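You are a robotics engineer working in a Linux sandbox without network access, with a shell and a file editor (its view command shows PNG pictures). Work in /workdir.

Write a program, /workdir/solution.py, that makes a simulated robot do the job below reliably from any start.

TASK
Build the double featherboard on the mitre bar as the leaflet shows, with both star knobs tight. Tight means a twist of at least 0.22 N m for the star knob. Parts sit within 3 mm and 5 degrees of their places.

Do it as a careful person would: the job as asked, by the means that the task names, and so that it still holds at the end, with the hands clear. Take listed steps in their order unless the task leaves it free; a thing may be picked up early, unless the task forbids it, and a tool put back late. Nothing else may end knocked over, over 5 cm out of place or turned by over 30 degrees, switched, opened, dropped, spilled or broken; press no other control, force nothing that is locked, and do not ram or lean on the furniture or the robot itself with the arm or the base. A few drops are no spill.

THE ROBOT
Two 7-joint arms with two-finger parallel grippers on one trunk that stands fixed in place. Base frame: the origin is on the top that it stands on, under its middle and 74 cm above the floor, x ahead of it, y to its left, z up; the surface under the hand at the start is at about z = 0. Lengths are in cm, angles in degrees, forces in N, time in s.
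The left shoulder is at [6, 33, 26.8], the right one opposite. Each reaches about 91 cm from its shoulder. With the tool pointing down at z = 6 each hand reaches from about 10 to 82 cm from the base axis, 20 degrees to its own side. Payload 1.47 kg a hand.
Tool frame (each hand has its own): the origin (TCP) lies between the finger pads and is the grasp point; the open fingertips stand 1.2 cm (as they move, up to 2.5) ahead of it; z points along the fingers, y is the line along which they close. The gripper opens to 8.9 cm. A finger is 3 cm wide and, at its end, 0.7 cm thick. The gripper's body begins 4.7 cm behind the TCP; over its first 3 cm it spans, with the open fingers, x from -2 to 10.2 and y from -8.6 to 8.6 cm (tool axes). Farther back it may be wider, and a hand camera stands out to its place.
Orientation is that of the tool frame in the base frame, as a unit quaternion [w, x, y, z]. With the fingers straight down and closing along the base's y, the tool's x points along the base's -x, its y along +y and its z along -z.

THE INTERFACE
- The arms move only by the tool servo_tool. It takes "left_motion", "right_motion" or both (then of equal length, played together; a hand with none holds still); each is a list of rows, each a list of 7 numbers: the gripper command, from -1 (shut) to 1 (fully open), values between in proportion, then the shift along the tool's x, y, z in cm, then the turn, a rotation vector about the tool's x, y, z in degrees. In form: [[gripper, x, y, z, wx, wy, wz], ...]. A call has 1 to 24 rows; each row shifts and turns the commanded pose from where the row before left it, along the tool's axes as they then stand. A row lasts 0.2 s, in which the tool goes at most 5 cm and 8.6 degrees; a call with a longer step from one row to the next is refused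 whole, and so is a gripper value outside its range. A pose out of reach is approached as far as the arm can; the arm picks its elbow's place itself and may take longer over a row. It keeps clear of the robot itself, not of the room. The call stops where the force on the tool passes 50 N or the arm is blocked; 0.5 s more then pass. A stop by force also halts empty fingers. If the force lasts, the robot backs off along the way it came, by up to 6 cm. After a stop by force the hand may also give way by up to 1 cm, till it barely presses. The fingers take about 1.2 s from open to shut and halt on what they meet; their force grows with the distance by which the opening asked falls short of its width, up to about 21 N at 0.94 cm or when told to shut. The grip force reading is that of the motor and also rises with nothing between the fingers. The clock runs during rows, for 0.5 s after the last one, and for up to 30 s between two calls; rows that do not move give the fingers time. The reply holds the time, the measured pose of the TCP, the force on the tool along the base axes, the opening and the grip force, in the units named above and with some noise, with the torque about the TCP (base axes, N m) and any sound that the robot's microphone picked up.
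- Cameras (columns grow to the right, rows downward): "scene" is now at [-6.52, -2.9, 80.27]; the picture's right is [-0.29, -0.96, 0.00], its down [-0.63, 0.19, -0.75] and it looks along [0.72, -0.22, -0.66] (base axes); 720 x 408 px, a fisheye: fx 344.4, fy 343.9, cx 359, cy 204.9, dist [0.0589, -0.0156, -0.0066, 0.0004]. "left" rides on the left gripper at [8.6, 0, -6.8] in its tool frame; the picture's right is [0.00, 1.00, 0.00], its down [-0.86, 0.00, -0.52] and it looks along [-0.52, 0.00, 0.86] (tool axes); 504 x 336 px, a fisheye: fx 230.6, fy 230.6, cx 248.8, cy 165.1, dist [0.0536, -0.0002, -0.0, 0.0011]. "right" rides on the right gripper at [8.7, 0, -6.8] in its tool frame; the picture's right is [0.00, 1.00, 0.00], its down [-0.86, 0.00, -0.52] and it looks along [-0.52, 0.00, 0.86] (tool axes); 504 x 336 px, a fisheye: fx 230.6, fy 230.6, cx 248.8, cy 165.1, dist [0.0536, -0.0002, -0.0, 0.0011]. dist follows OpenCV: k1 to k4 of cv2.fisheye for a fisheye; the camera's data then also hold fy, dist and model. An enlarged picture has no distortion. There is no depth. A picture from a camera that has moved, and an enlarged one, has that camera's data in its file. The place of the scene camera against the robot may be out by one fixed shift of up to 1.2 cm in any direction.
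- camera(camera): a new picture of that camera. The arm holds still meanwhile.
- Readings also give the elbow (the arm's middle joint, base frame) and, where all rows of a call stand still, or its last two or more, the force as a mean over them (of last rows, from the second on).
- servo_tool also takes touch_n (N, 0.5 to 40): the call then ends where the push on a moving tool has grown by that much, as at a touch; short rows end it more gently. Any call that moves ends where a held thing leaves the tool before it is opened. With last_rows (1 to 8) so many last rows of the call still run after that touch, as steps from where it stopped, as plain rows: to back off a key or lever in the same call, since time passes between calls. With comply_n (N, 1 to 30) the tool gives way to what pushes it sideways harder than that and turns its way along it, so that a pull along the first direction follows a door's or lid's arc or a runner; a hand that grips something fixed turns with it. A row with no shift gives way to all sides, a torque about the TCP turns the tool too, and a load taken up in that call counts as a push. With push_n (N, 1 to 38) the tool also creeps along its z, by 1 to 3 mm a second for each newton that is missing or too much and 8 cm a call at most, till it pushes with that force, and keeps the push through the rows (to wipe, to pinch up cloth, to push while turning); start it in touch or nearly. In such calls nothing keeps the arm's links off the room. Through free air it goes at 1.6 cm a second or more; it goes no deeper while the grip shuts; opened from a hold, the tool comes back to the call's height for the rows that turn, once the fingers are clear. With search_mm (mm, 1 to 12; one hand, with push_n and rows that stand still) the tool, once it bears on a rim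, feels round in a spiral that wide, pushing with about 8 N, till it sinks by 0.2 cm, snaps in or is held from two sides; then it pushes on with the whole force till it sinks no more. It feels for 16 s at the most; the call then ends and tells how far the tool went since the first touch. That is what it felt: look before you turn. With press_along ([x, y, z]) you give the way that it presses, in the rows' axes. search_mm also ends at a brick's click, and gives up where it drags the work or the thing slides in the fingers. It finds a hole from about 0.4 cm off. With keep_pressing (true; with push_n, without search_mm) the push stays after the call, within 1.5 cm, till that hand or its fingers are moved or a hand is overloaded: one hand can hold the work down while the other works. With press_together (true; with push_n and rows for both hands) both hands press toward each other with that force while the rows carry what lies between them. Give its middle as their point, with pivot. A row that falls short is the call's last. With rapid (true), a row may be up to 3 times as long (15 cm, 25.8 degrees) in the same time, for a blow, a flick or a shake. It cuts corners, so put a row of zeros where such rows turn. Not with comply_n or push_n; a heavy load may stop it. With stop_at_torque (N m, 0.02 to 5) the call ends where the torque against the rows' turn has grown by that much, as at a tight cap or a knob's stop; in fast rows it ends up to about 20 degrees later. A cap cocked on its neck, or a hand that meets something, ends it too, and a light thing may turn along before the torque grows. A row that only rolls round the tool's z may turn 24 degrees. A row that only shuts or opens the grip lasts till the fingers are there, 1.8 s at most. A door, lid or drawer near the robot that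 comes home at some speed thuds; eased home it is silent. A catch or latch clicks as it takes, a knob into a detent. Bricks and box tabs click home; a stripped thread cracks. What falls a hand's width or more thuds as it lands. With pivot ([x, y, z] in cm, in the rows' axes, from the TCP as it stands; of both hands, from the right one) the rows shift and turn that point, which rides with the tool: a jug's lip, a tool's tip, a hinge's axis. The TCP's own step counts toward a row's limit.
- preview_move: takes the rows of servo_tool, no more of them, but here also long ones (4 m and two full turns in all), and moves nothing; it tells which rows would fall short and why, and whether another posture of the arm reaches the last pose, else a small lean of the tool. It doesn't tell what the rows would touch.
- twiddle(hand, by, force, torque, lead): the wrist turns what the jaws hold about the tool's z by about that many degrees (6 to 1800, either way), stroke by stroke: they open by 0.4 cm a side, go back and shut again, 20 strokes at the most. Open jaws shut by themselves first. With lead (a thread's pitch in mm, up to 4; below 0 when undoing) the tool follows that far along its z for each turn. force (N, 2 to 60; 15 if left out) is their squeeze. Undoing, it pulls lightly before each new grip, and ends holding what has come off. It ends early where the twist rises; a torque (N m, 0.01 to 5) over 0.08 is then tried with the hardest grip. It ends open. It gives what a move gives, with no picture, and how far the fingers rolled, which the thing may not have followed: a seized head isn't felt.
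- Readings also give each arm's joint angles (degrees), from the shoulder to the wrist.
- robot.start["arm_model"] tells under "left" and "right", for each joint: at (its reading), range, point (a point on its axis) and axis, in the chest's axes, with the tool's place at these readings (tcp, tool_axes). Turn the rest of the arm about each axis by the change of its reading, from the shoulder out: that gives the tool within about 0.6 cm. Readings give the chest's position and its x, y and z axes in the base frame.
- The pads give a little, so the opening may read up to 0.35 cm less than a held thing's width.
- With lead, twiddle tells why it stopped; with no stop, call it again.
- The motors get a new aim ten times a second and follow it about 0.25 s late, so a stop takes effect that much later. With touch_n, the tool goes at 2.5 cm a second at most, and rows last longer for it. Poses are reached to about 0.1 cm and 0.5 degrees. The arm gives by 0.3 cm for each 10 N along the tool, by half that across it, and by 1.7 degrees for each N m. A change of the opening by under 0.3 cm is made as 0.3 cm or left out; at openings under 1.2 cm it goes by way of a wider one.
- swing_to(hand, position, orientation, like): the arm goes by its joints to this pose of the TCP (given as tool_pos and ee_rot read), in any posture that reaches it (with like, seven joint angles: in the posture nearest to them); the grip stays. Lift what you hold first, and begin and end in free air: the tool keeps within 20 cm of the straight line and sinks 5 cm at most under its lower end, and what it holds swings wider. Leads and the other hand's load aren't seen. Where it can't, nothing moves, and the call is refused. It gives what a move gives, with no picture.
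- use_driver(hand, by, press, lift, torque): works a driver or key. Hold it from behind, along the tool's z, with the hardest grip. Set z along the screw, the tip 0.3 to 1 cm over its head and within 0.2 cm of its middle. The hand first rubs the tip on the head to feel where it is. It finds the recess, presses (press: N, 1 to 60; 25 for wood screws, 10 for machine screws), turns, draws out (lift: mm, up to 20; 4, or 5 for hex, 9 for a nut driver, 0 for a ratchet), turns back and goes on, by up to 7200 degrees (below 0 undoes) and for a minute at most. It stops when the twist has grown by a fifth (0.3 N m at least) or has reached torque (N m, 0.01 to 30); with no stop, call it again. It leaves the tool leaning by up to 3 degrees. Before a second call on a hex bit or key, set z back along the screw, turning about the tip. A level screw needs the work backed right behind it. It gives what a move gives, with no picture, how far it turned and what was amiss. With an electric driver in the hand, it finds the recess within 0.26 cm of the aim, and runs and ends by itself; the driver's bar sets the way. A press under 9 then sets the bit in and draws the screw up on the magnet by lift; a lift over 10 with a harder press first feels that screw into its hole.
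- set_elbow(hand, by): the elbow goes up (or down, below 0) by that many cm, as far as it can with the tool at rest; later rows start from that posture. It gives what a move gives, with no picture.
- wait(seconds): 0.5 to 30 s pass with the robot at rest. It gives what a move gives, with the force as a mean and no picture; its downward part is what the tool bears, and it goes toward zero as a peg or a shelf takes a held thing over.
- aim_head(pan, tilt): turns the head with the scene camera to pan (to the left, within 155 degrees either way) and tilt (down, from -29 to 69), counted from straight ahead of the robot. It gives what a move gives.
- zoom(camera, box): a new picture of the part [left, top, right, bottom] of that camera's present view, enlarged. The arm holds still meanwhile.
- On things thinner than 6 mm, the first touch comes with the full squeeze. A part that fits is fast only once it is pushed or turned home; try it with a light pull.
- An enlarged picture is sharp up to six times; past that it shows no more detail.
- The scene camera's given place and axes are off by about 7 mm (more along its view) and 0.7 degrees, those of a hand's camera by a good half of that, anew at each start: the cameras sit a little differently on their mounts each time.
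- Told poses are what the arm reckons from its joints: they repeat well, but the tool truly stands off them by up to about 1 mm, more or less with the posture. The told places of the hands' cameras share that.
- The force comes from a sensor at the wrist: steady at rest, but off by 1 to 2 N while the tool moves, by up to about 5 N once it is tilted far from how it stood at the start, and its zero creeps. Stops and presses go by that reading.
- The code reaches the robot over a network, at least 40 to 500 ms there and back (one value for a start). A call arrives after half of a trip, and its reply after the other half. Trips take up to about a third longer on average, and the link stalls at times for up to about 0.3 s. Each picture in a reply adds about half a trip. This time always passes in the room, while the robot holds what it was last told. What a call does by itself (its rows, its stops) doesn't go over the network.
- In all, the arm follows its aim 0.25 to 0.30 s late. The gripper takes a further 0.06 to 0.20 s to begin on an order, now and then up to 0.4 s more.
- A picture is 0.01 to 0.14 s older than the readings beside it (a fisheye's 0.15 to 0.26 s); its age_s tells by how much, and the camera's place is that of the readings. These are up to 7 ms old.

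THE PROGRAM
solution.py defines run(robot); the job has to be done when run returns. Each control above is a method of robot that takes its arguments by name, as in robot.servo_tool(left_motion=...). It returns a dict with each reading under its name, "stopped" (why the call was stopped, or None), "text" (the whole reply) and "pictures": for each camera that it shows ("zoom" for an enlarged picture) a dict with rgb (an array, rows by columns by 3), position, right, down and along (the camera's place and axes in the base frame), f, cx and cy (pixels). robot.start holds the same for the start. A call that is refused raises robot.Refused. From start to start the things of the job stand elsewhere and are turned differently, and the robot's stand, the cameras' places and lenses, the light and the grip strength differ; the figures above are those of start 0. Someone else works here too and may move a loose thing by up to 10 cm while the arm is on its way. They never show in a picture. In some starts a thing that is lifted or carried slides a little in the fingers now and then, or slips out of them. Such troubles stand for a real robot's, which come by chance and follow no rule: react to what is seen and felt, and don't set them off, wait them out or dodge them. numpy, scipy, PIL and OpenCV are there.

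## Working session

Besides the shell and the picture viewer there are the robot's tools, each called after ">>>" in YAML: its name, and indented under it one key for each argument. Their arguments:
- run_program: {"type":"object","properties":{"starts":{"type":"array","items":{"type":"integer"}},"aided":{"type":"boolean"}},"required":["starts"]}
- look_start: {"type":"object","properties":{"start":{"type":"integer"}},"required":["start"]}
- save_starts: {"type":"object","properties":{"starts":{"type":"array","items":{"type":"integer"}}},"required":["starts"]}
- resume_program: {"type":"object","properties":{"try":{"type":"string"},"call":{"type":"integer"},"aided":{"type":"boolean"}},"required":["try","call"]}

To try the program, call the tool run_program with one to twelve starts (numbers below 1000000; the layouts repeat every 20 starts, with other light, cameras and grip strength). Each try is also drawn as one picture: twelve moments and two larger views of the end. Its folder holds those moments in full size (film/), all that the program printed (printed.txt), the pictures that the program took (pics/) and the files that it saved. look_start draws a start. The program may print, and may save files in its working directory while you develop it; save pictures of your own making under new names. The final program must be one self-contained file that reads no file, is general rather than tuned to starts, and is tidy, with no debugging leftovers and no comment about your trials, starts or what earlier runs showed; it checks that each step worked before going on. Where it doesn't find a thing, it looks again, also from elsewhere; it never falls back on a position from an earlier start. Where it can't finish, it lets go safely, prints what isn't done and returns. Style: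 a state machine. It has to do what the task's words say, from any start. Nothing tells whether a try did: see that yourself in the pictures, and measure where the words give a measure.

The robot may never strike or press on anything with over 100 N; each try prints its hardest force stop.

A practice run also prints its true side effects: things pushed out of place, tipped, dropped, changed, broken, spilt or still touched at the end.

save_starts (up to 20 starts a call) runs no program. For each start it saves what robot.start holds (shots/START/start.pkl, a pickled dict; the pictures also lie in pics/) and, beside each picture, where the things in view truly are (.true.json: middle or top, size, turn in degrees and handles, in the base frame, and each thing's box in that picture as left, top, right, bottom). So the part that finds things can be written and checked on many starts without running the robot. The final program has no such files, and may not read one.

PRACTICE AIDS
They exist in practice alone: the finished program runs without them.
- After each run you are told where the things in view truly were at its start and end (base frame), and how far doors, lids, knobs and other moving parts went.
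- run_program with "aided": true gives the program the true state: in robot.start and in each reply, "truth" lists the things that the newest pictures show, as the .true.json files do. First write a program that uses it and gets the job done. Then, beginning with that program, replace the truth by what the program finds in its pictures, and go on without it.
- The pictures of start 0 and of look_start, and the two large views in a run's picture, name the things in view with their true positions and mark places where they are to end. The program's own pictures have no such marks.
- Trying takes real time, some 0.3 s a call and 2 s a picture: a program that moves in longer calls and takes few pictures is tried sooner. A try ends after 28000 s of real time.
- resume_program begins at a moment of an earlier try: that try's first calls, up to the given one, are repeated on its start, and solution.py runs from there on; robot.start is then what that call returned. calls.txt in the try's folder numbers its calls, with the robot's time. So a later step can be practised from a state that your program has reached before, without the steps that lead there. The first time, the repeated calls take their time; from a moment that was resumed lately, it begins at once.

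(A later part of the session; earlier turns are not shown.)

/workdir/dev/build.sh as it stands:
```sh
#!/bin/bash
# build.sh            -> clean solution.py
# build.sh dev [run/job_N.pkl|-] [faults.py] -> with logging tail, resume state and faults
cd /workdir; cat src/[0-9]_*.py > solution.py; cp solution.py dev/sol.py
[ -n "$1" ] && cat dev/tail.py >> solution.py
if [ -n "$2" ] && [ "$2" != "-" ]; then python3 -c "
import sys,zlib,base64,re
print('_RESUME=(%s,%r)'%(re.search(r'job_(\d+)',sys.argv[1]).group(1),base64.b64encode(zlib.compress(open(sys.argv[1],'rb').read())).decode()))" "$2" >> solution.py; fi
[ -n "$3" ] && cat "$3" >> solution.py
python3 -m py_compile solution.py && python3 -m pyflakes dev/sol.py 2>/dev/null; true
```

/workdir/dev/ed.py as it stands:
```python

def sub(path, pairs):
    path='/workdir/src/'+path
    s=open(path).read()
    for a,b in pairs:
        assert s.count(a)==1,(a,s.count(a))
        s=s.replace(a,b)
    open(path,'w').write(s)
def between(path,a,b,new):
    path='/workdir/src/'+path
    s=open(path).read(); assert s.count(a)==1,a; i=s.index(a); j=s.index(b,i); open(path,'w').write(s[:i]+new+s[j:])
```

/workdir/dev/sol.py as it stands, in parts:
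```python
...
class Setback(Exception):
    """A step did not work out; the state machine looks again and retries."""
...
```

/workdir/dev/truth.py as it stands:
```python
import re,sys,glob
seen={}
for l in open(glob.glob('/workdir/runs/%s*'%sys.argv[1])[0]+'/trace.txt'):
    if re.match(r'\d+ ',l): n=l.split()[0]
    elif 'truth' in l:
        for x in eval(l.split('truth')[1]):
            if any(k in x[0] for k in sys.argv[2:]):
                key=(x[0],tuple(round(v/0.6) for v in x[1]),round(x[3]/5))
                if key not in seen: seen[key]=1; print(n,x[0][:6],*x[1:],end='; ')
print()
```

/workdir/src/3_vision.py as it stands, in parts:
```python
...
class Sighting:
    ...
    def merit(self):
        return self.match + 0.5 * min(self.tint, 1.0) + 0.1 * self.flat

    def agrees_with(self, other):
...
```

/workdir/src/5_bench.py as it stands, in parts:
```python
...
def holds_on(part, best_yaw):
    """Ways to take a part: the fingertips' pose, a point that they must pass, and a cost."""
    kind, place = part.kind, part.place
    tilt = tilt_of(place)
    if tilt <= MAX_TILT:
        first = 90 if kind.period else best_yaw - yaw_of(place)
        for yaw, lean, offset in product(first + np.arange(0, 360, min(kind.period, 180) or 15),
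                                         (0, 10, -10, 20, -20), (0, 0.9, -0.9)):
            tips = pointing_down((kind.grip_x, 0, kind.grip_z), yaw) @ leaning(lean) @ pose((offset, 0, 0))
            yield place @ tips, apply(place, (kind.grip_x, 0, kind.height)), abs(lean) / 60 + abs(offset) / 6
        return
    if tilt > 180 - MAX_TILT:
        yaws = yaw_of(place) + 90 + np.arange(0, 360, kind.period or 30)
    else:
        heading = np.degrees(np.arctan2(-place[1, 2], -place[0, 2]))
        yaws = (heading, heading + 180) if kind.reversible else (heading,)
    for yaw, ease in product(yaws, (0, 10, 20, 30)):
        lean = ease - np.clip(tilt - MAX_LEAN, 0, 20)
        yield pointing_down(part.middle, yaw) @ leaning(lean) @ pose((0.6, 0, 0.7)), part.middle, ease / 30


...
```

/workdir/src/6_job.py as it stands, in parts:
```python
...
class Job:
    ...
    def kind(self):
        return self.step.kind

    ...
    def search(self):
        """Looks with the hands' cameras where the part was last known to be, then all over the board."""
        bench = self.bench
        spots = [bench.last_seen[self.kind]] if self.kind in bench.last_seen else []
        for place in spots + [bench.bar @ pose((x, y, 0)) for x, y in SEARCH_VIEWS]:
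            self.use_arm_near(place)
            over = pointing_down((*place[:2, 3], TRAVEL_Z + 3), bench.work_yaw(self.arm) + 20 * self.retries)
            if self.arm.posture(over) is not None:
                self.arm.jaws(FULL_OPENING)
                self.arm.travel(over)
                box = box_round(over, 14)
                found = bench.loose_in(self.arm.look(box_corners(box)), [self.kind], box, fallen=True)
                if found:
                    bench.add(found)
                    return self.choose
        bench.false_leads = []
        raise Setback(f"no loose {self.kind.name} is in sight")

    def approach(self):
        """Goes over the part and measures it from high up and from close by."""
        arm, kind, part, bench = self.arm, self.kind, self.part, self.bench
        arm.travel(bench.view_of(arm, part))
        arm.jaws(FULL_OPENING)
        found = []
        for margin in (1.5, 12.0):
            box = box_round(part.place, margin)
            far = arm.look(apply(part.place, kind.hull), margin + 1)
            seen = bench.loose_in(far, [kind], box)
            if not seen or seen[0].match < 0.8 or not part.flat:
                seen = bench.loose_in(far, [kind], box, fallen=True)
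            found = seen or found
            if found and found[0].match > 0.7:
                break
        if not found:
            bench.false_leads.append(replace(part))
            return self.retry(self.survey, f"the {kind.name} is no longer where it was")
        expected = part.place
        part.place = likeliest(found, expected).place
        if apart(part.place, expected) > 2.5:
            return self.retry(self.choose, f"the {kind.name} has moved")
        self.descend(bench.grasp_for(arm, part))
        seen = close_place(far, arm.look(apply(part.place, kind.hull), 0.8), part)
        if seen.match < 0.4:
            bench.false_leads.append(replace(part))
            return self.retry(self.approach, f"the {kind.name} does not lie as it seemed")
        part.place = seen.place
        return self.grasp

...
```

View /workdir/pics/a.png

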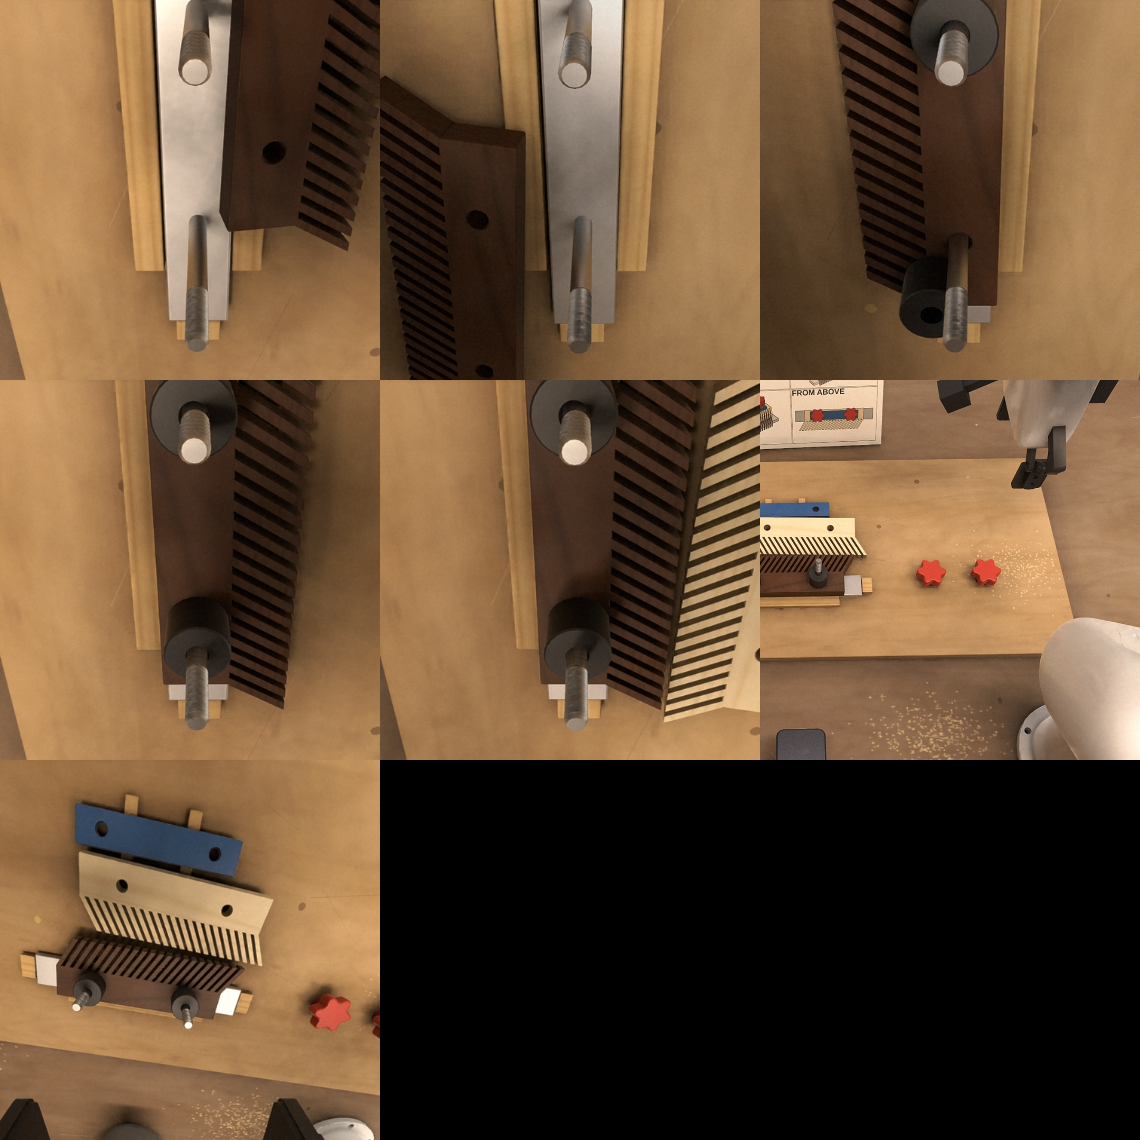

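```bash
cd /workdir/dev; cat > e.py <<'E'
from ed import *
sub('3_vision.py',[('''+ 0.1 * self.flat
''','''+ 0.1 * (self.flat and not self.kind.long)
''')])
sub('5_bench.py',[('''        for yaw, lean, offset in product(first + np.arange(0, 360, min(kind.period, 180) or 15),
                                         (0, 10, -10, 20, -20), (0, 0.9, -0.9)):
''','''        yaws = first + np.arange(0, 360, min(kind.period, 180) or 15)
        offsets = (0, 0.9, -0.9, 2.5, -2.5) if kind.long else (0, 0.9, -0.9)
        for yaw, lean, offset in product(yaws, (0, 10, -10, 20, -20), offsets):
''')])
sub('6_job.py',[('''seen[0].match < 0.8 or not part.flat:''','''seen[0].match < 0.8 or kind in bench.last_seen:'''),
('''        bench.false_leads = []
        raise Setback(f"no loose''','''        bench.false_leads = []
        self.retries += 2
        raise Setback(f"no loose''')])
E
python3 e.py; cd ..; dev/build.sh dev
```

```text
(no output)
```

>>> run_program:
  starts: [107,109,110,111,112,113,114,115,116,117,118,119]
  aided: false

```text
start 107: the program ran to its end; ended at 954 s after 387 calls; force stops 0; side effects: none; picture: runs/027_start107/film.png
truly, at the start (base frame, cm): walnut comb middle [41.8, 21.3, 2.8], turned -86.0 degrees; maple comb middle [41.7, -27.9, 2.8], turned -93.0 degrees; clamp strap middle [40.5, -3.0, 3.2], turned -90.0 degrees; spacer middle [31.5, 17.0, 3.1], turned -90.0 degrees; thick washer middle [25.0, 17.0, 3.3], turned -90.0 degrees; spacer middle [31.5, 23.0, 3.1], turned -90.0 degrees; thick washer middle [25.0, 23.0, 3.3], turned -90.0 degrees; star knob middle [29.5, -23.0, 3.4], turned -90.0 degrees; star knob middle [29.5, -30.5, 3.4], turned -90.0 degrees; mitre bar middle [28.5, -3.0, 6.1],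 turned -90.0 degrees; featherboard kit board middle [34.5, -3.0, 1.8], turned -90.0 degrees; featherboard leaflet middle [64.0, -2.1, 13.3], turned -91.0 degrees
truly, at the end (base frame, cm): walnut comb middle [29.7, -3.8, 3.7], turned -89.0 degrees; maple comb middle [29.6, -3.8, 7.5], turned -89.0 degrees; clamp strap middle [28.5, -2.9, 8.7], turned -89.0 degrees; spacer middle [28.6, -7.5, 5.6], turned -89.0 degrees; thick washer middle [28.5, -7.5, 9.2], turned -89.0 degrees; spacer middle [28.5, 1.6, 5.6], turned -89.0 degrees; thick washer middle [28.4, 1.5, 9.2], turned -89.0 degrees; star knob middle [28.4, 1.6, 10.8], turned 107.0 degrees; star knob middle [28.6, -7.4, 10.8], turned 104.0 degrees; mitre bar middle [28.5, -2.9, 6.1], turned -89.0 degrees; featherboard kit board middle [34.5, -3.0, 1.8], turned -90.0 degrees; featherboard leaflet middle [64.0, -2.1, 13.3], turned -91.0 degrees
the maple comb does not lie as it seemed
the maple comb has moved
the featherboard is built
max left elbow y 33.21

start 109: the program ran to its end; ended at 829 s after 376 calls; force stops 0; side effects: none; picture: runs/027_start109/film.png
truly, at the start (base frame, cm): walnut comb middle [41.7, 21.3, 2.8], turned -86.0 degrees; maple comb middle [41.7, -27.8, 2.8], turned -93.0 degrees; clamp strap middle [40.5, -3.0, 3.2], turned -90.0 degrees; spacer middle [31.5, 17.0, 3.1], turned -90.0 degrees; thick washer middle [25.0, 17.0, 3.3], turned -90.0 degrees; spacer middle [31.5, 23.0, 3.1], turned -90.0 degrees; thick washer middle [25.0, 23.0, 3.3], turned -90.0 degrees; star knob middle [29.5, -23.0, 3.4], turned -90.0 degrees; star knob middle [29.5, -30.5, 3.4], turned -90.0 degrees; featherboard leaflet middle [63.6, -2.5, 13.3], turned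 -89.0 degrees; featherboard kit board middle [34.5, -3.0, 1.8], turned -90.0 degrees; mitre bar middle [28.5, -3.0, 6.1], turned -90.0 degrees
truly, at the end (base frame, cm): walnut comb middle [29.7, -3.7, 3.7], turned -89.0 degrees; maple comb middle [29.6, -3.7, 7.5], turned -89.0 degrees; clamp strap middle [28.4, -2.9, 8.7], turned -89.0 degrees; spacer middle [28.5, -7.4, 5.6], turned -101.0 degrees; thick washer middle [28.6, -7.4, 9.2], turned -102.0 degrees; spacer middle [28.4, 1.6, 5.6], turned -89.0 degrees; thick washer middle [28.4, 1.6, 9.2], turned -89.0 degrees; star knob middle [28.4, 1.5, 10.8], turned 107.0 degrees; star knob middle [28.6, -7.5, 10.8], turned 104.0 degrees; mitre bar middle [28.5, -3.0, 6.1], turned -89.0 degrees; featherboard kit board middle [34.5, -3.0, 1.8], turned -90.0 degrees; featherboard leaflet middle [63.6, -2.5, 13.3], turned -89.0 degrees
the featherboard is built
max left elbow y 33.22

start 110: the program ran to its end; ended at 831 s after 381 calls; force stops 0; side effects: none; picture: runs/027_start110/film.png
truly, at the start (base frame, cm): walnut comb middle [41.8, 21.3, 2.8], turned -86.0 degrees; maple comb middle [41.7, -27.9, 2.8], turned -93.0 degrees; clamp strap middle [40.5, -3.0, 3.2], turned -90.0 degrees; spacer middle [31.5, 17.0, 3.1], turned -90.0 degrees; thick washer middle [25.0, 17.0, 3.3], turned -90.0 degrees; spacer middle [31.5, 23.0, 3.1], turned -90.0 degrees; thick washer middle [25.0, 23.0, 3.3], turned -90.0 degrees; star knob middle [29.5, -23.0, 3.4], turned -90.0 degrees; star knob middle [29.5, -30.5, 3.4], turned -90.0 degrees; mitre bar middle [28.5, -3.0, 6.1], turned -90.0 degrees; featherboard kit board middle [34.5, -3.0, 1.8], turned -90.0 degrees; featherboard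 leaflet middle [64.2, -2.8, 13.3], turned -90.0 degrees
truly, at the end (base frame, cm): walnut comb middle [29.7, -3.9, 3.7], turned -89.0 degrees; maple comb middle [29.6, -3.8, 7.5], turned -89.0 degrees; clamp strap middle [28.4, -3.0, 8.7], turned -89.0 degrees; spacer middle [28.5, -7.6, 5.6], turned -102.0 degrees; thick washer middle [28.5, -7.6, 9.2], turned -89.0 degrees; spacer middle [28.4, 1.4, 5.6], turned -97.0 degrees; thick washer middle [28.4, 1.4, 9.2], turned -89.0 degrees; star knob middle [28.4, 1.4, 10.8], turned 107.0 degrees; star knob middle [28.6, -7.6, 10.8], turned 104.0 degrees; mitre bar middle [28.5, -3.1, 6.1], turned -89.0 degrees; featherboard kit board middle [34.5, -3.0, 1.8], turned -90.0 degrees; featherboard leaflet middle [64.2, -2.8, 13.3], turned -90.0 degrees
the featherboard is built
max left elbow y 33.02

start 111: the program ran to its end; ended at 809 s after 378 calls; force stops 0; side effects: none; picture: runs/027_start111/film.png
truly, at the start (base frame, cm): walnut comb middle [41.7, 21.3, 2.8], turned -86.0 degrees; maple comb middle [41.7, -27.8, 2.8], turned -93.0 degrees; clamp strap middle [40.5, -3.0, 3.2], turned -90.0 degrees; spacer middle [31.5, 17.0, 3.1], turned -90.0 degrees; thick washer middle [25.0, 17.0, 3.3], turned -90.0 degrees; spacer middle [31.5, 23.0, 3.1], turned -90.0 degrees; thick washer middle [25.0, 23.0, 3.3], turned -90.0 degrees; star knob middle [29.5, -23.0, 3.4], turned -90.0 degrees; star knob middle [29.5, -30.5, 3.4], turned -90.0 degrees; mitre bar middle [28.5, -3.0, 6.1], turned -90.0 degrees; featherboard kit board middle [34.5, -3.0, 1.8], turned -90.0 degrees; featherboard leaflet middle [63.3, -0.6, 13.3], turned -91.0 degrees
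truly, at the end (base frame, cm): walnut comb middle [29.7, -3.7, 3.7], turned -89.0 degrees; maple comb middle [29.7, -3.7, 7.5], turned -89.0 degrees; clamp strap middle [28.4, -2.9, 8.7], turned -89.0 degrees; spacer middle [28.6, -7.4, 5.6], turned -89.0 degrees; thick washer middle [28.6, -7.4, 9.2], turned -89.0 degrees; spacer middle [28.4, 1.6, 5.6], turned -89.0 degrees; thick washer middle [28.4, 1.6, 9.2], turned -86.0 degrees; star knob middle [28.4, 1.6, 10.8], turned 107.0 degrees; star knob middle [28.6, -7.4, 10.8], turned 104.0 degrees; mitre bar middle [28.5, -2.9, 6.1], turned -89.0 degrees; featherboard kit board middle [34.5, -3.0, 1.8], turned -90.0 degrees; featherboard leaflet middle [63.3, -0.6, 13.3], turned -91.0 degrees
the featherboard is built
max left elbow y 33.09

start 112: the program ran to its end; ended at 971 s after 372 calls; force stops 0; side effects: none; picture: runs/027_start112/film.png
truly, at the start (base frame, cm): walnut comb middle [41.7, 21.3, 2.8], turned -86.0 degrees; maple comb middle [41.7, -27.8, 2.8], turned -93.0 degrees; clamp strap middle [40.5, -3.0, 3.2], turned -90.0 degrees; spacer middle [31.5, 17.0, 3.1], turned -90.0 degrees; thick washer middle [25.0, 17.0, 3.3], turned -90.0 degrees; spacer middle [31.5, 23.0, 3.1], turned -90.0 degrees; thick washer middle [25.0, 23.0, 3.3], turned -90.0 degrees; star knob middle [29.5, -23.0, 3.4], turned -90.0 degrees; star knob middle [29.5, -30.5, 3.4], turned -90.0 degrees; featherboard leaflet middle [63.6, -6.7, 13.3], turned -89.0 degrees; featherboard kit board middle [34.5, -3.0, 1.8], turned -90.0 degrees; mitre bar middle [28.5, -3.0, 6.1], turned -90.0 degrees
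truly, at the end (base frame, cm): walnut comb middle [29.6, -3.8, 3.7], turned -89.0 degrees; maple comb middle [29.7, -3.9, 7.5], turned -89.0 degrees; clamp strap middle [28.4, -3.0, 8.7], turned -89.0 degrees; spacer middle [28.5, -7.6, 5.6], turned -81.0 degrees; thick washer middle [28.6, -7.6, 9.2], turned -91.0 degrees; spacer middle [28.4, 1.4, 5.6], turned -89.0 degrees; thick washer middle [28.4, 1.4, 9.2], turned -90.0 degrees; star knob middle [28.4, 1.4, 10.8], turned 108.0 degrees; star knob middle [28.6, -7.6, 10.8], turned 103.0 degrees; mitre bar middle [28.5, -3.1, 6.1], turned -89.0 degrees; featherboard kit board middle [34.5, -3.0, 1.8], turned -90.0 degrees; featherboard leaflet middle [63.6, -6.7, 13.3], turned -89.0 degrees
the featherboard is built
max left elbow y 33.11

start 113: the program ran to its end; ended at 857 s after 388 calls; force stops 0; side effects: none; picture: runs/027_start113/film.png
truly, at the start (base frame, cm): walnut comb middle [41.7, 21.3, 2.8], turned -86.0 degrees; maple comb middle [41.7, -27.8, 2.8], turned -93.0 degrees; clamp strap middle [40.5, -3.0, 3.2], turned -90.0 degrees; spacer middle [31.5, 17.0, 3.1], turned -90.0 degrees; thick washer middle [25.0, 17.0, 3.3], turned -90.0 degrees; spacer middle [31.5, 23.0, 3.1], turned -90.0 degrees; thick washer middle [25.0, 23.0, 3.3], turned -90.0 degrees; star knob middle [29.5, -23.0, 3.4], turned -90.0 degrees; star knob middle [29.5, -30.5, 3.4], turned -90.0 degrees; featherboard leaflet middle [62.9, -4.5, 13.3], turned -91.0 degrees; featherboard kit board middle [34.5, -3.0, 1.8], turned -90.0 degrees; mitre bar middle [28.5, -3.0, 6.1], turned -90.0 degrees
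truly, at the end (base frame, cm): walnut comb middle [29.7, -3.7, 3.7], turned -89.0 degrees; maple comb middle [29.6, -3.7, 7.5], turned -89.0 degrees; clamp strap middle [28.4, -2.9, 8.7], turned -89.0 degrees; spacer middle [28.5, -7.4, 5.6], turned -89.0 degrees; thick washer middle [28.6, -7.5, 9.2], turned -87.0 degrees; spacer middle [28.4, 1.5, 5.6], turned -89.0 degrees; thick washer middle [28.4, 1.6, 9.2], turned -89.0 degrees; star knob middle [28.4, 1.5, 10.8], turned 105.0 degrees; star knob middle [28.6, -7.5, 10.8], turned 103.0 degrees; mitre bar middle [28.5, -3.0, 6.1], turned -89.0 degrees; featherboard kit board middle [34.5, -3.0, 1.8], turned -90.0 degrees; featherboard leaflet middle [62.9, -4.5, 13.3], turned -91.0 degrees
the maple comb does not lie as it seemed
the maple comb has moved
the featherboard is built
max left elbow y 33.21

start 114: the program ran to its end; ended at 812 s after 374 calls; force stops 0; side effects: none; picture: runs/027_start114/film.png
truly, at the start (base frame, cm): walnut comb middle [41.8, 11.3, 2.8], turned -86.0 degrees; maple comb middle [41.7, -37.9, 2.8], turned -93.0 degrees; clamp strap middle [40.5, -13.0, 3.2], turned -90.0 degrees; spacer middle [31.5, 7.0, 3.1], turned -90.0 degrees; thick washer middle [25.0, 7.0, 3.3], turned -90.0 degrees; spacer middle [31.5, 13.0, 3.1], turned -90.0 degrees; thick washer middle [25.0, 13.0, 3.3], turned -90.0 degrees; star knob middle [29.5, -33.0, 3.4], turned -90.0 degrees; star knob middle [29.5, -40.5, 3.4], turned -90.0 degrees; featherboard leaflet middle [63.4, -15.0, 13.3], turned -92.0 degrees; featherboard kit board middle [34.5, -13.0, 1.8], turned -90.0 degrees; mitre bar middle [28.5, -13.0, 6.1], turned -90.0 degrees
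truly, at the end (base frame, cm): walnut comb middle [29.7, -13.7, 3.7], turned -89.0 degrees; maple comb middle [29.7, -13.7, 7.5], turned -89.0 degrees; clamp strap middle [28.5, -12.9, 8.7], turned -89.0 degrees; spacer middle [28.6, -17.4, 5.6], turned -89.0 degrees; thick washer middle [28.5, -17.4, 9.2], turned -92.0 degrees; spacer middle [28.4, -8.4, 5.6], turned -88.0 degrees; thick washer middle [28.5, -8.5, 9.2], turned -94.0 degrees; star knob middle [28.4, -8.5, 10.8], turned 105.0 degrees; star knob middle [28.6, -17.5, 10.8], turned 101.0 degrees; mitre bar middle [28.5, -13.0, 6.1], turned -89.0 degrees; featherboard kit board middle [34.5, -13.0, 1.8], turned -90.0 degrees; featherboard leaflet middle [63.4, -15.0, 13.3], turned -92.0 degrees
the featherboard is built
max left elbow y 31.69

start 115: the program ran to its end; ended at 967 s after 395 calls; force stops 0; side effects: none; picture: runs/027_start115/film.png
truly, at the start (base frame, cm): walnut comb middle [41.7, 21.3, 2.8], turned -86.0 degrees; maple comb middle [41.7, -27.8, 2.8], turned -93.0 degrees; clamp strap middle [40.5, -3.0, 3.2], turned -90.0 degrees; spacer middle [31.5, 17.0, 3.1], turned -90.0 degrees; thick washer middle [25.0, 17.0, 3.3], turned -90.0 degrees; spacer middle [31.5, 23.0, 3.1], turned -90.0 degrees; thick washer middle [25.0, 23.0, 3.3], turned -90.0 degrees; star knob middle [29.5, -23.0, 3.4], turned -90.0 degrees; star knob middle [29.5, -30.5, 3.4], turned -90.0 degrees; featherboard leaflet middle [63.7, -4.4, 13.3], turned -91.0 degrees; featherboard kit board middle [34.5, -3.0, 1.8], turned -90.0 degrees; mitre bar middle [28.5, -3.0, 6.1], turned -90.0 degrees
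truly, at the end (base frame, cm): walnut comb middle [29.7, -3.8, 3.7], turned -89.0 degrees; maple comb middle [29.6, -3.9, 7.5], turned -89.0 degrees; clamp strap middle [28.5, -3.0, 8.7], turned -89.0 degrees; spacer middle [28.6, -7.6, 5.6], turned -89.0 degrees; thick washer middle [28.6, -7.6, 9.2], turned -89.0 degrees; spacer middle [28.5, 1.4, 5.6], turned -89.0 degrees; thick washer middle [28.4, 1.4, 9.2], turned -89.0 degrees; star knob middle [28.6, -7.5, 10.8], turned 105.0 degrees; star knob middle [28.4, 1.5, 10.8], turned 109.0 degrees; mitre bar middle [28.5, -3.0, 6.1], turned -89.0 degrees; featherboard kit board middle [34.5, -3.0, 1.8], turned -90.0 degrees; featherboard leaflet middle [63.7, -4.4, 13.3], turned -91.0 degrees
the star knob does not lie as it seemed
the star knob has moved
the star knob has moved
the featherboard is built
max left elbow y 33.19

start 116: the program ran to its end; ended at 858 s after 389 calls; force stops 0; side effects: none; picture: runs/027_start116/film.png
truly, at the start (base frame, cm): walnut comb middle [41.7, 16.3, 2.8], turned -86.0 degrees; maple comb middle [41.7, -32.8, 2.8], turned -93.0 degrees; clamp strap middle [40.5, -8.0, 3.2], turned -90.0 degrees; spacer middle [31.5, 12.0, 3.1], turned -90.0 degrees; thick washer middle [25.0, 12.0, 3.3], turned -90.0 degrees; spacer middle [31.5, 18.0, 3.1], turned -90.0 degrees; thick washer middle [25.0, 18.0, 3.3], turned -90.0 degrees; star knob middle [29.5, -28.0, 3.4], turned -90.0 degrees; star knob middle [29.5, -35.5, 3.4], turned -90.0 degrees; featherboard leaflet middle [63.1, -10.7, 13.3], turned -92.0 degrees; featherboard kit board middle [34.5, -8.0, 1.8], turned -90.0 degrees; mitre bar middle [28.5, -8.0, 6.1], turned -90.0 degrees
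truly, at the end (base frame, cm): walnut comb middle [29.7, -8.7, 3.7], turned -89.0 degrees; maple comb middle [29.8, -8.7, 7.5], turned -89.0 degrees; clamp strap middle [28.5, -8.0, 8.7], turned -89.0 degrees; spacer middle [28.6, -12.5, 5.6], turned -89.0 degrees; thick washer middle [28.6, -12.4, 9.2], turned -88.0 degrees; spacer middle [28.5, -3.5, 5.6], turned -89.0 degrees; thick washer middle [28.4, -3.5, 9.2], turned -112.0 degrees; star knob middle [28.4, -3.5, 10.8], turned 164.0 degrees; star knob middle [28.6, -12.5, 10.8], turned 103.0 degrees; mitre bar middle [28.5, -8.0, 6.1], turned -89.0 degrees; featherboard kit board middle [34.5, -8.0, 1.8], turned -90.0 degrees; featherboard leaflet middle [63.1, -10.7, 13.3], turned -92.0 degrees
the star knob does not lie as it seemed
the star knob has moved
the featherboard is built
max left elbow y 32.6

start 117: the program ran to its end; ended at 918 s after 373 calls; force stops 0; side effects: none; picture: runs/027_start117/film.png
truly, at the start (base frame, cm): walnut comb middle [41.8, 21.3, 2.8], turned -86.0 degrees; maple comb middle [41.7, -27.9, 2.8], turned -93.0 degrees; clamp strap middle [40.5, -3.0, 3.2], turned -90.0 degrees; spacer middle [31.5, 17.0, 3.1], turned -90.0 degrees; thick washer middle [25.0, 17.0, 3.3], turned -90.0 degrees; spacer middle [31.5, 23.0, 3.1], turned -90.0 degrees; thick washer middle [25.0, 23.0, 3.3], turned -90.0 degrees; star knob middle [29.5, -23.0, 3.4], turned -90.0 degrees; star knob middle [29.5, -30.5, 3.4], turned -90.0 degrees; featherboard leaflet middle [64.1, -9.7, 13.3], turned -90.0 degrees; featherboard kit board middle [34.5, -3.0, 1.8], turned -90.0 degrees; mitre bar middle [28.5, -3.0, 6.1], turned -90.0 degrees
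truly, at the end (base frame, cm): walnut comb middle [29.7, -3.7, 3.7], turned -89.0 degrees; maple comb middle [29.7, -3.7, 7.5], turned -89.0 degrees; clamp strap middle [28.4, -2.9, 8.7], turned -89.0 degrees; spacer middle [28.5, -7.4, 5.6], turned -89.0 degrees; thick washer middle [28.6, -7.5, 9.2], turned -89.0 degrees; spacer middle [28.4, 1.6, 5.6], turned -90.0 degrees; thick washer middle [28.4, 1.6, 9.2], turned -90.0 degrees; star knob middle [28.4, 1.6, 10.8], turned 107.0 degrees; star knob middle [28.6, -7.4, 10.8], turned 104.0 degrees; mitre bar middle [28.5, -2.9, 6.1], turned -89.0 degrees; featherboard kit board middle [34.5, -3.0, 1.8], turned -90.0 degrees; featherboard leaflet middle [64.1, -9.7, 13.3], turned -90.0 degrees
the featherboard is built
max left elbow y 33.11

start 118: the program ran to its end; ended at 834 s after 400 calls; force stops 0; side effects: none; picture: runs/027_start118/film.png
truly, at the start (base frame, cm): walnut comb middle [41.8, 21.3, 2.8], turned -86.0 degrees; maple comb middle [41.7, -27.9, 2.8], turned -93.0 degrees; clamp strap middle [40.5, -3.0, 3.2], turned -90.0 degrees; spacer middle [31.5, 17.0, 3.1], turned -90.0 degrees; thick washer middle [25.0, 17.0, 3.3], turned -90.0 degrees; spacer middle [31.5, 23.0, 3.1], turned -90.0 degrees; thick washer middle [25.0, 23.0, 3.3], turned -90.0 degrees; star knob middle [29.5, -23.0, 3.4], turned -90.0 degrees; star knob middle [29.5, -30.5, 3.4], turned -90.0 degrees; featherboard leaflet middle [63.2, -5.0, 13.3], turned -92.0 degrees; featherboard kit board middle [34.5, -3.0, 1.8], turned -90.0 degrees; mitre bar middle [28.5, -3.0, 6.1], turned -90.0 degrees
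truly, at the end (base frame, cm): walnut comb middle [29.8, -3.9, 3.7], turned -89.0 degrees; maple comb middle [29.7, -3.9, 7.5], turned -90.0 degrees; clamp strap middle [28.5, -3.0, 8.7], turned -90.0 degrees; spacer middle [28.6, -7.6, 5.6], turned -89.0 degrees; thick washer middle [28.6, -7.5, 9.2], turned -90.0 degrees; spacer middle [28.5, 1.4, 5.6], turned -89.0 degrees; thick washer middle [28.4, 1.4, 9.2], turned -89.0 degrees; star knob middle [28.4, 1.4, 10.8], turned 105.0 degrees; star knob middle [28.6, -7.6, 10.8], turned 103.0 degrees; mitre bar middle [28.5, -3.1, 6.1], turned -89.0 degrees; featherboard kit board middle [34.5, -3.0, 1.8], turned -90.0 degrees; featherboard leaflet middle [63.2, -5.0, 13.3], turned -92.0 degrees
the featherboard is built
max left elbow y 33.22

start 119: the program ran to its end; ended at 798 s after 374 calls; force stops 0; side effects: none; picture: runs/027_start119/film.png
truly, at the start (base frame, cm): walnut comb middle [41.8, 21.3, 2.8], turned -86.0 degrees; maple comb middle [41.7, -27.9, 2.8], turned -93.0 degrees; clamp strap middle [40.5, -3.0, 3.2], turned -90.0 degrees; spacer middle [31.5, 17.0, 3.1], turned -90.0 degrees; thick washer middle [25.0, 17.0, 3.3], turned -90.0 degrees; spacer middle [31.5, 23.0, 3.1], turned -90.0 degrees; thick washer middle [25.0, 23.0, 3.3], turned -90.0 degrees; star knob middle [29.5, -23.0, 3.4], turned -90.0 degrees; star knob middle [29.5, -30.5, 3.4], turned -90.0 degrees; mitre bar middle [28.5, -3.0, 6.1], turned -90.0 degrees; featherboard kit board middle [34.5, -3.0, 1.8], turned -90.0 degrees; featherboard leaflet middle [62.9, -8.2, 13.3], turned -93.0 degrees
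truly, at the end (base frame, cm): walnut comb middle [29.7, -3.9, 3.7], turned -89.0 degrees; maple comb middle [29.6, -3.8, 7.5], turned -89.0 degrees; clamp strap middle [28.4, -3.1, 8.7], turned -89.0 degrees; spacer middle [28.5, -7.6, 5.6], turned -89.0 degrees; thick washer middle [28.6, -7.6, 9.2], turned -92.0 degrees; spacer middle [28.4, 1.4, 5.6], turned -89.0 degrees; thick washer middle [28.4, 1.4, 9.2], turned -89.0 degrees; star knob middle [28.4, 1.4, 10.8], turned 106.0 degrees; star knob middle [28.6, -7.6, 10.8], turned 103.0 degrees; mitre bar middle [28.5, -3.1, 6.1], turned -89.0 degrees; featherboard kit board middle [34.5, -3.0, 1.8], turned -90.0 degrees; featherboard leaflet middle [62.9, -8.2, 13.3], turned -93.0 degrees
the featherboard is built
max left elbow y 33.1
```

```bash
cd /workdir && ls && ls dev && python3 dev/stat.py 027
```

```text
__pycache__
dev
old
pics
runs
shots
solution.py
src
start0
build.sh
e.py
ed.py
f.py
f_torque.py
faults.py
flib.py
lib0.py
lib1.py
meas.py
sheet.py
show.sh
sol.py
stat.py
t_cal.py
t_cal2.py
t_grasp.py
t_held.py
t_ik.py
t_k.py
t_k2.py
t_knobv.py
t_match.py
t_plan.py
t_plan2.py
t_reach.py
t_s.py
t_stud.py
t_tint.py
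tail.py
truth.py
util.py
wall.py
027_start107 verify [(0.6, '#293'), (0.62, '#146')] held (0.8, '#320') near [(-0.08, '#162'), (-0.0, '#162'), (0.05, '#241')] F 3.8 #330 tight ['1750', '1749'] miss [] slides []
027_start109 verify [(0.63, '#114'), (0.64, '#280')] held (0.74, '#307') near [(0.13, '#340'), (0.16, '#259'), (0.25, '#228')] F 4.3 #354 tight ['1749', '1748'] miss [] slides ['#239[-0.01, 0.0, -0.11, -0.3, 0.1, 0.0]']
027_start110 verify [(0.61, '#114'), (0.66, '#146')] held (0.8, '#239') near [(0.04, '#228'), (0.08, '#259'), (0.15, '#296')] F 3.4 #310 tight ['1749', '1748'] miss [] slides []
027_start111 verify [(0.61, '#284'), (0.67, '#146')] held (0.8, '#239') near [(0.11, '#344'), (0.15, '#300'), (0.16, '#260')] F 6.6 #314 tight ['1748', '1747'] miss [] slides []
027_start112 verify [(0.64, '#280'), (0.69, '#146')] held (0.78, '#300') near [(0.15, '#259'), (0.21, '#228'), (0.24, '#228')] F 3.7 #310 tight ['1749', '1747'] miss [] slides ['#173[0.0, 0.0, 0.29, 0.5, 0.4, 0.0]', '#349[-0.01, 0.0, 0.19, -0.6, -0.2, -0.2]']
027_start113 verify [(0.63, '#114'), (0.65, '#146')] held (0.75, '#319') near [(-0.06, '#162'), (-0.06, '#162'), (0.07, '#271')] F 6.1 #372 tight ['1749', '1748'] miss [] slides ['#363[0.01, 0.01, 0.21, -0.1, 0.7, -0.8]']
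027_start114 verify [(0.64, '#146'), (0.65, '#280')] held (0.76, '#239') near [(0.11, '#340'), (0.13, '#228'), (0.16, '#296')] F 3.8 #354 tight ['1747', '1766'] miss [] slides []
027_start115 verify [(0.66, '#284'), (0.67, '#114')] held (0.76, '#324') near [(0.0, '#300'), (0.27, '#162'), (0.31, '#124')] F 5.3 #379 tight ['1763', '1746'] miss [] slides []
027_start116 verify [(0.59, '#280'), (0.63, '#146')] held (0.76, '#313') near [(-0.03, '#296'), (0.04, '#296'), (0.18, '#228')] F 5.1 #367 tight ['1763', '1758'] miss [] slides ['#270[0.0, 0.0, -0.15, -0.4, 0.2, 0.0]']
027_start117 verify [(0.64, '#146'), (0.64, '#283')] held (0.77, '#238') near [(0.2, '#227'), (0.24, '#259'), (0.26, '#60')] F 4.1 #313 tight ['1750', '1749'] miss [] slides []
027_start118 verify [(0.55, '#300'), (0.66, '#146')] held (0.75, '#320') near [(0.05, '#269'), (0.14, '#362'), (0.17, '#316')] F 6.1 #384 tight ['1748', '1747'] miss ['thick #241', 'thick #246', 'thick #282', 'thick #287'] slides []
027_start119 verify [(0.61, '#280'), (0.66, '#146')] held (0.77, '#239') near [(0.07, '#259'), (0.12, '#340'), (0.2, '#228')] F 5.4 #310 tight ['1754', '1749'] miss [] slides []
```

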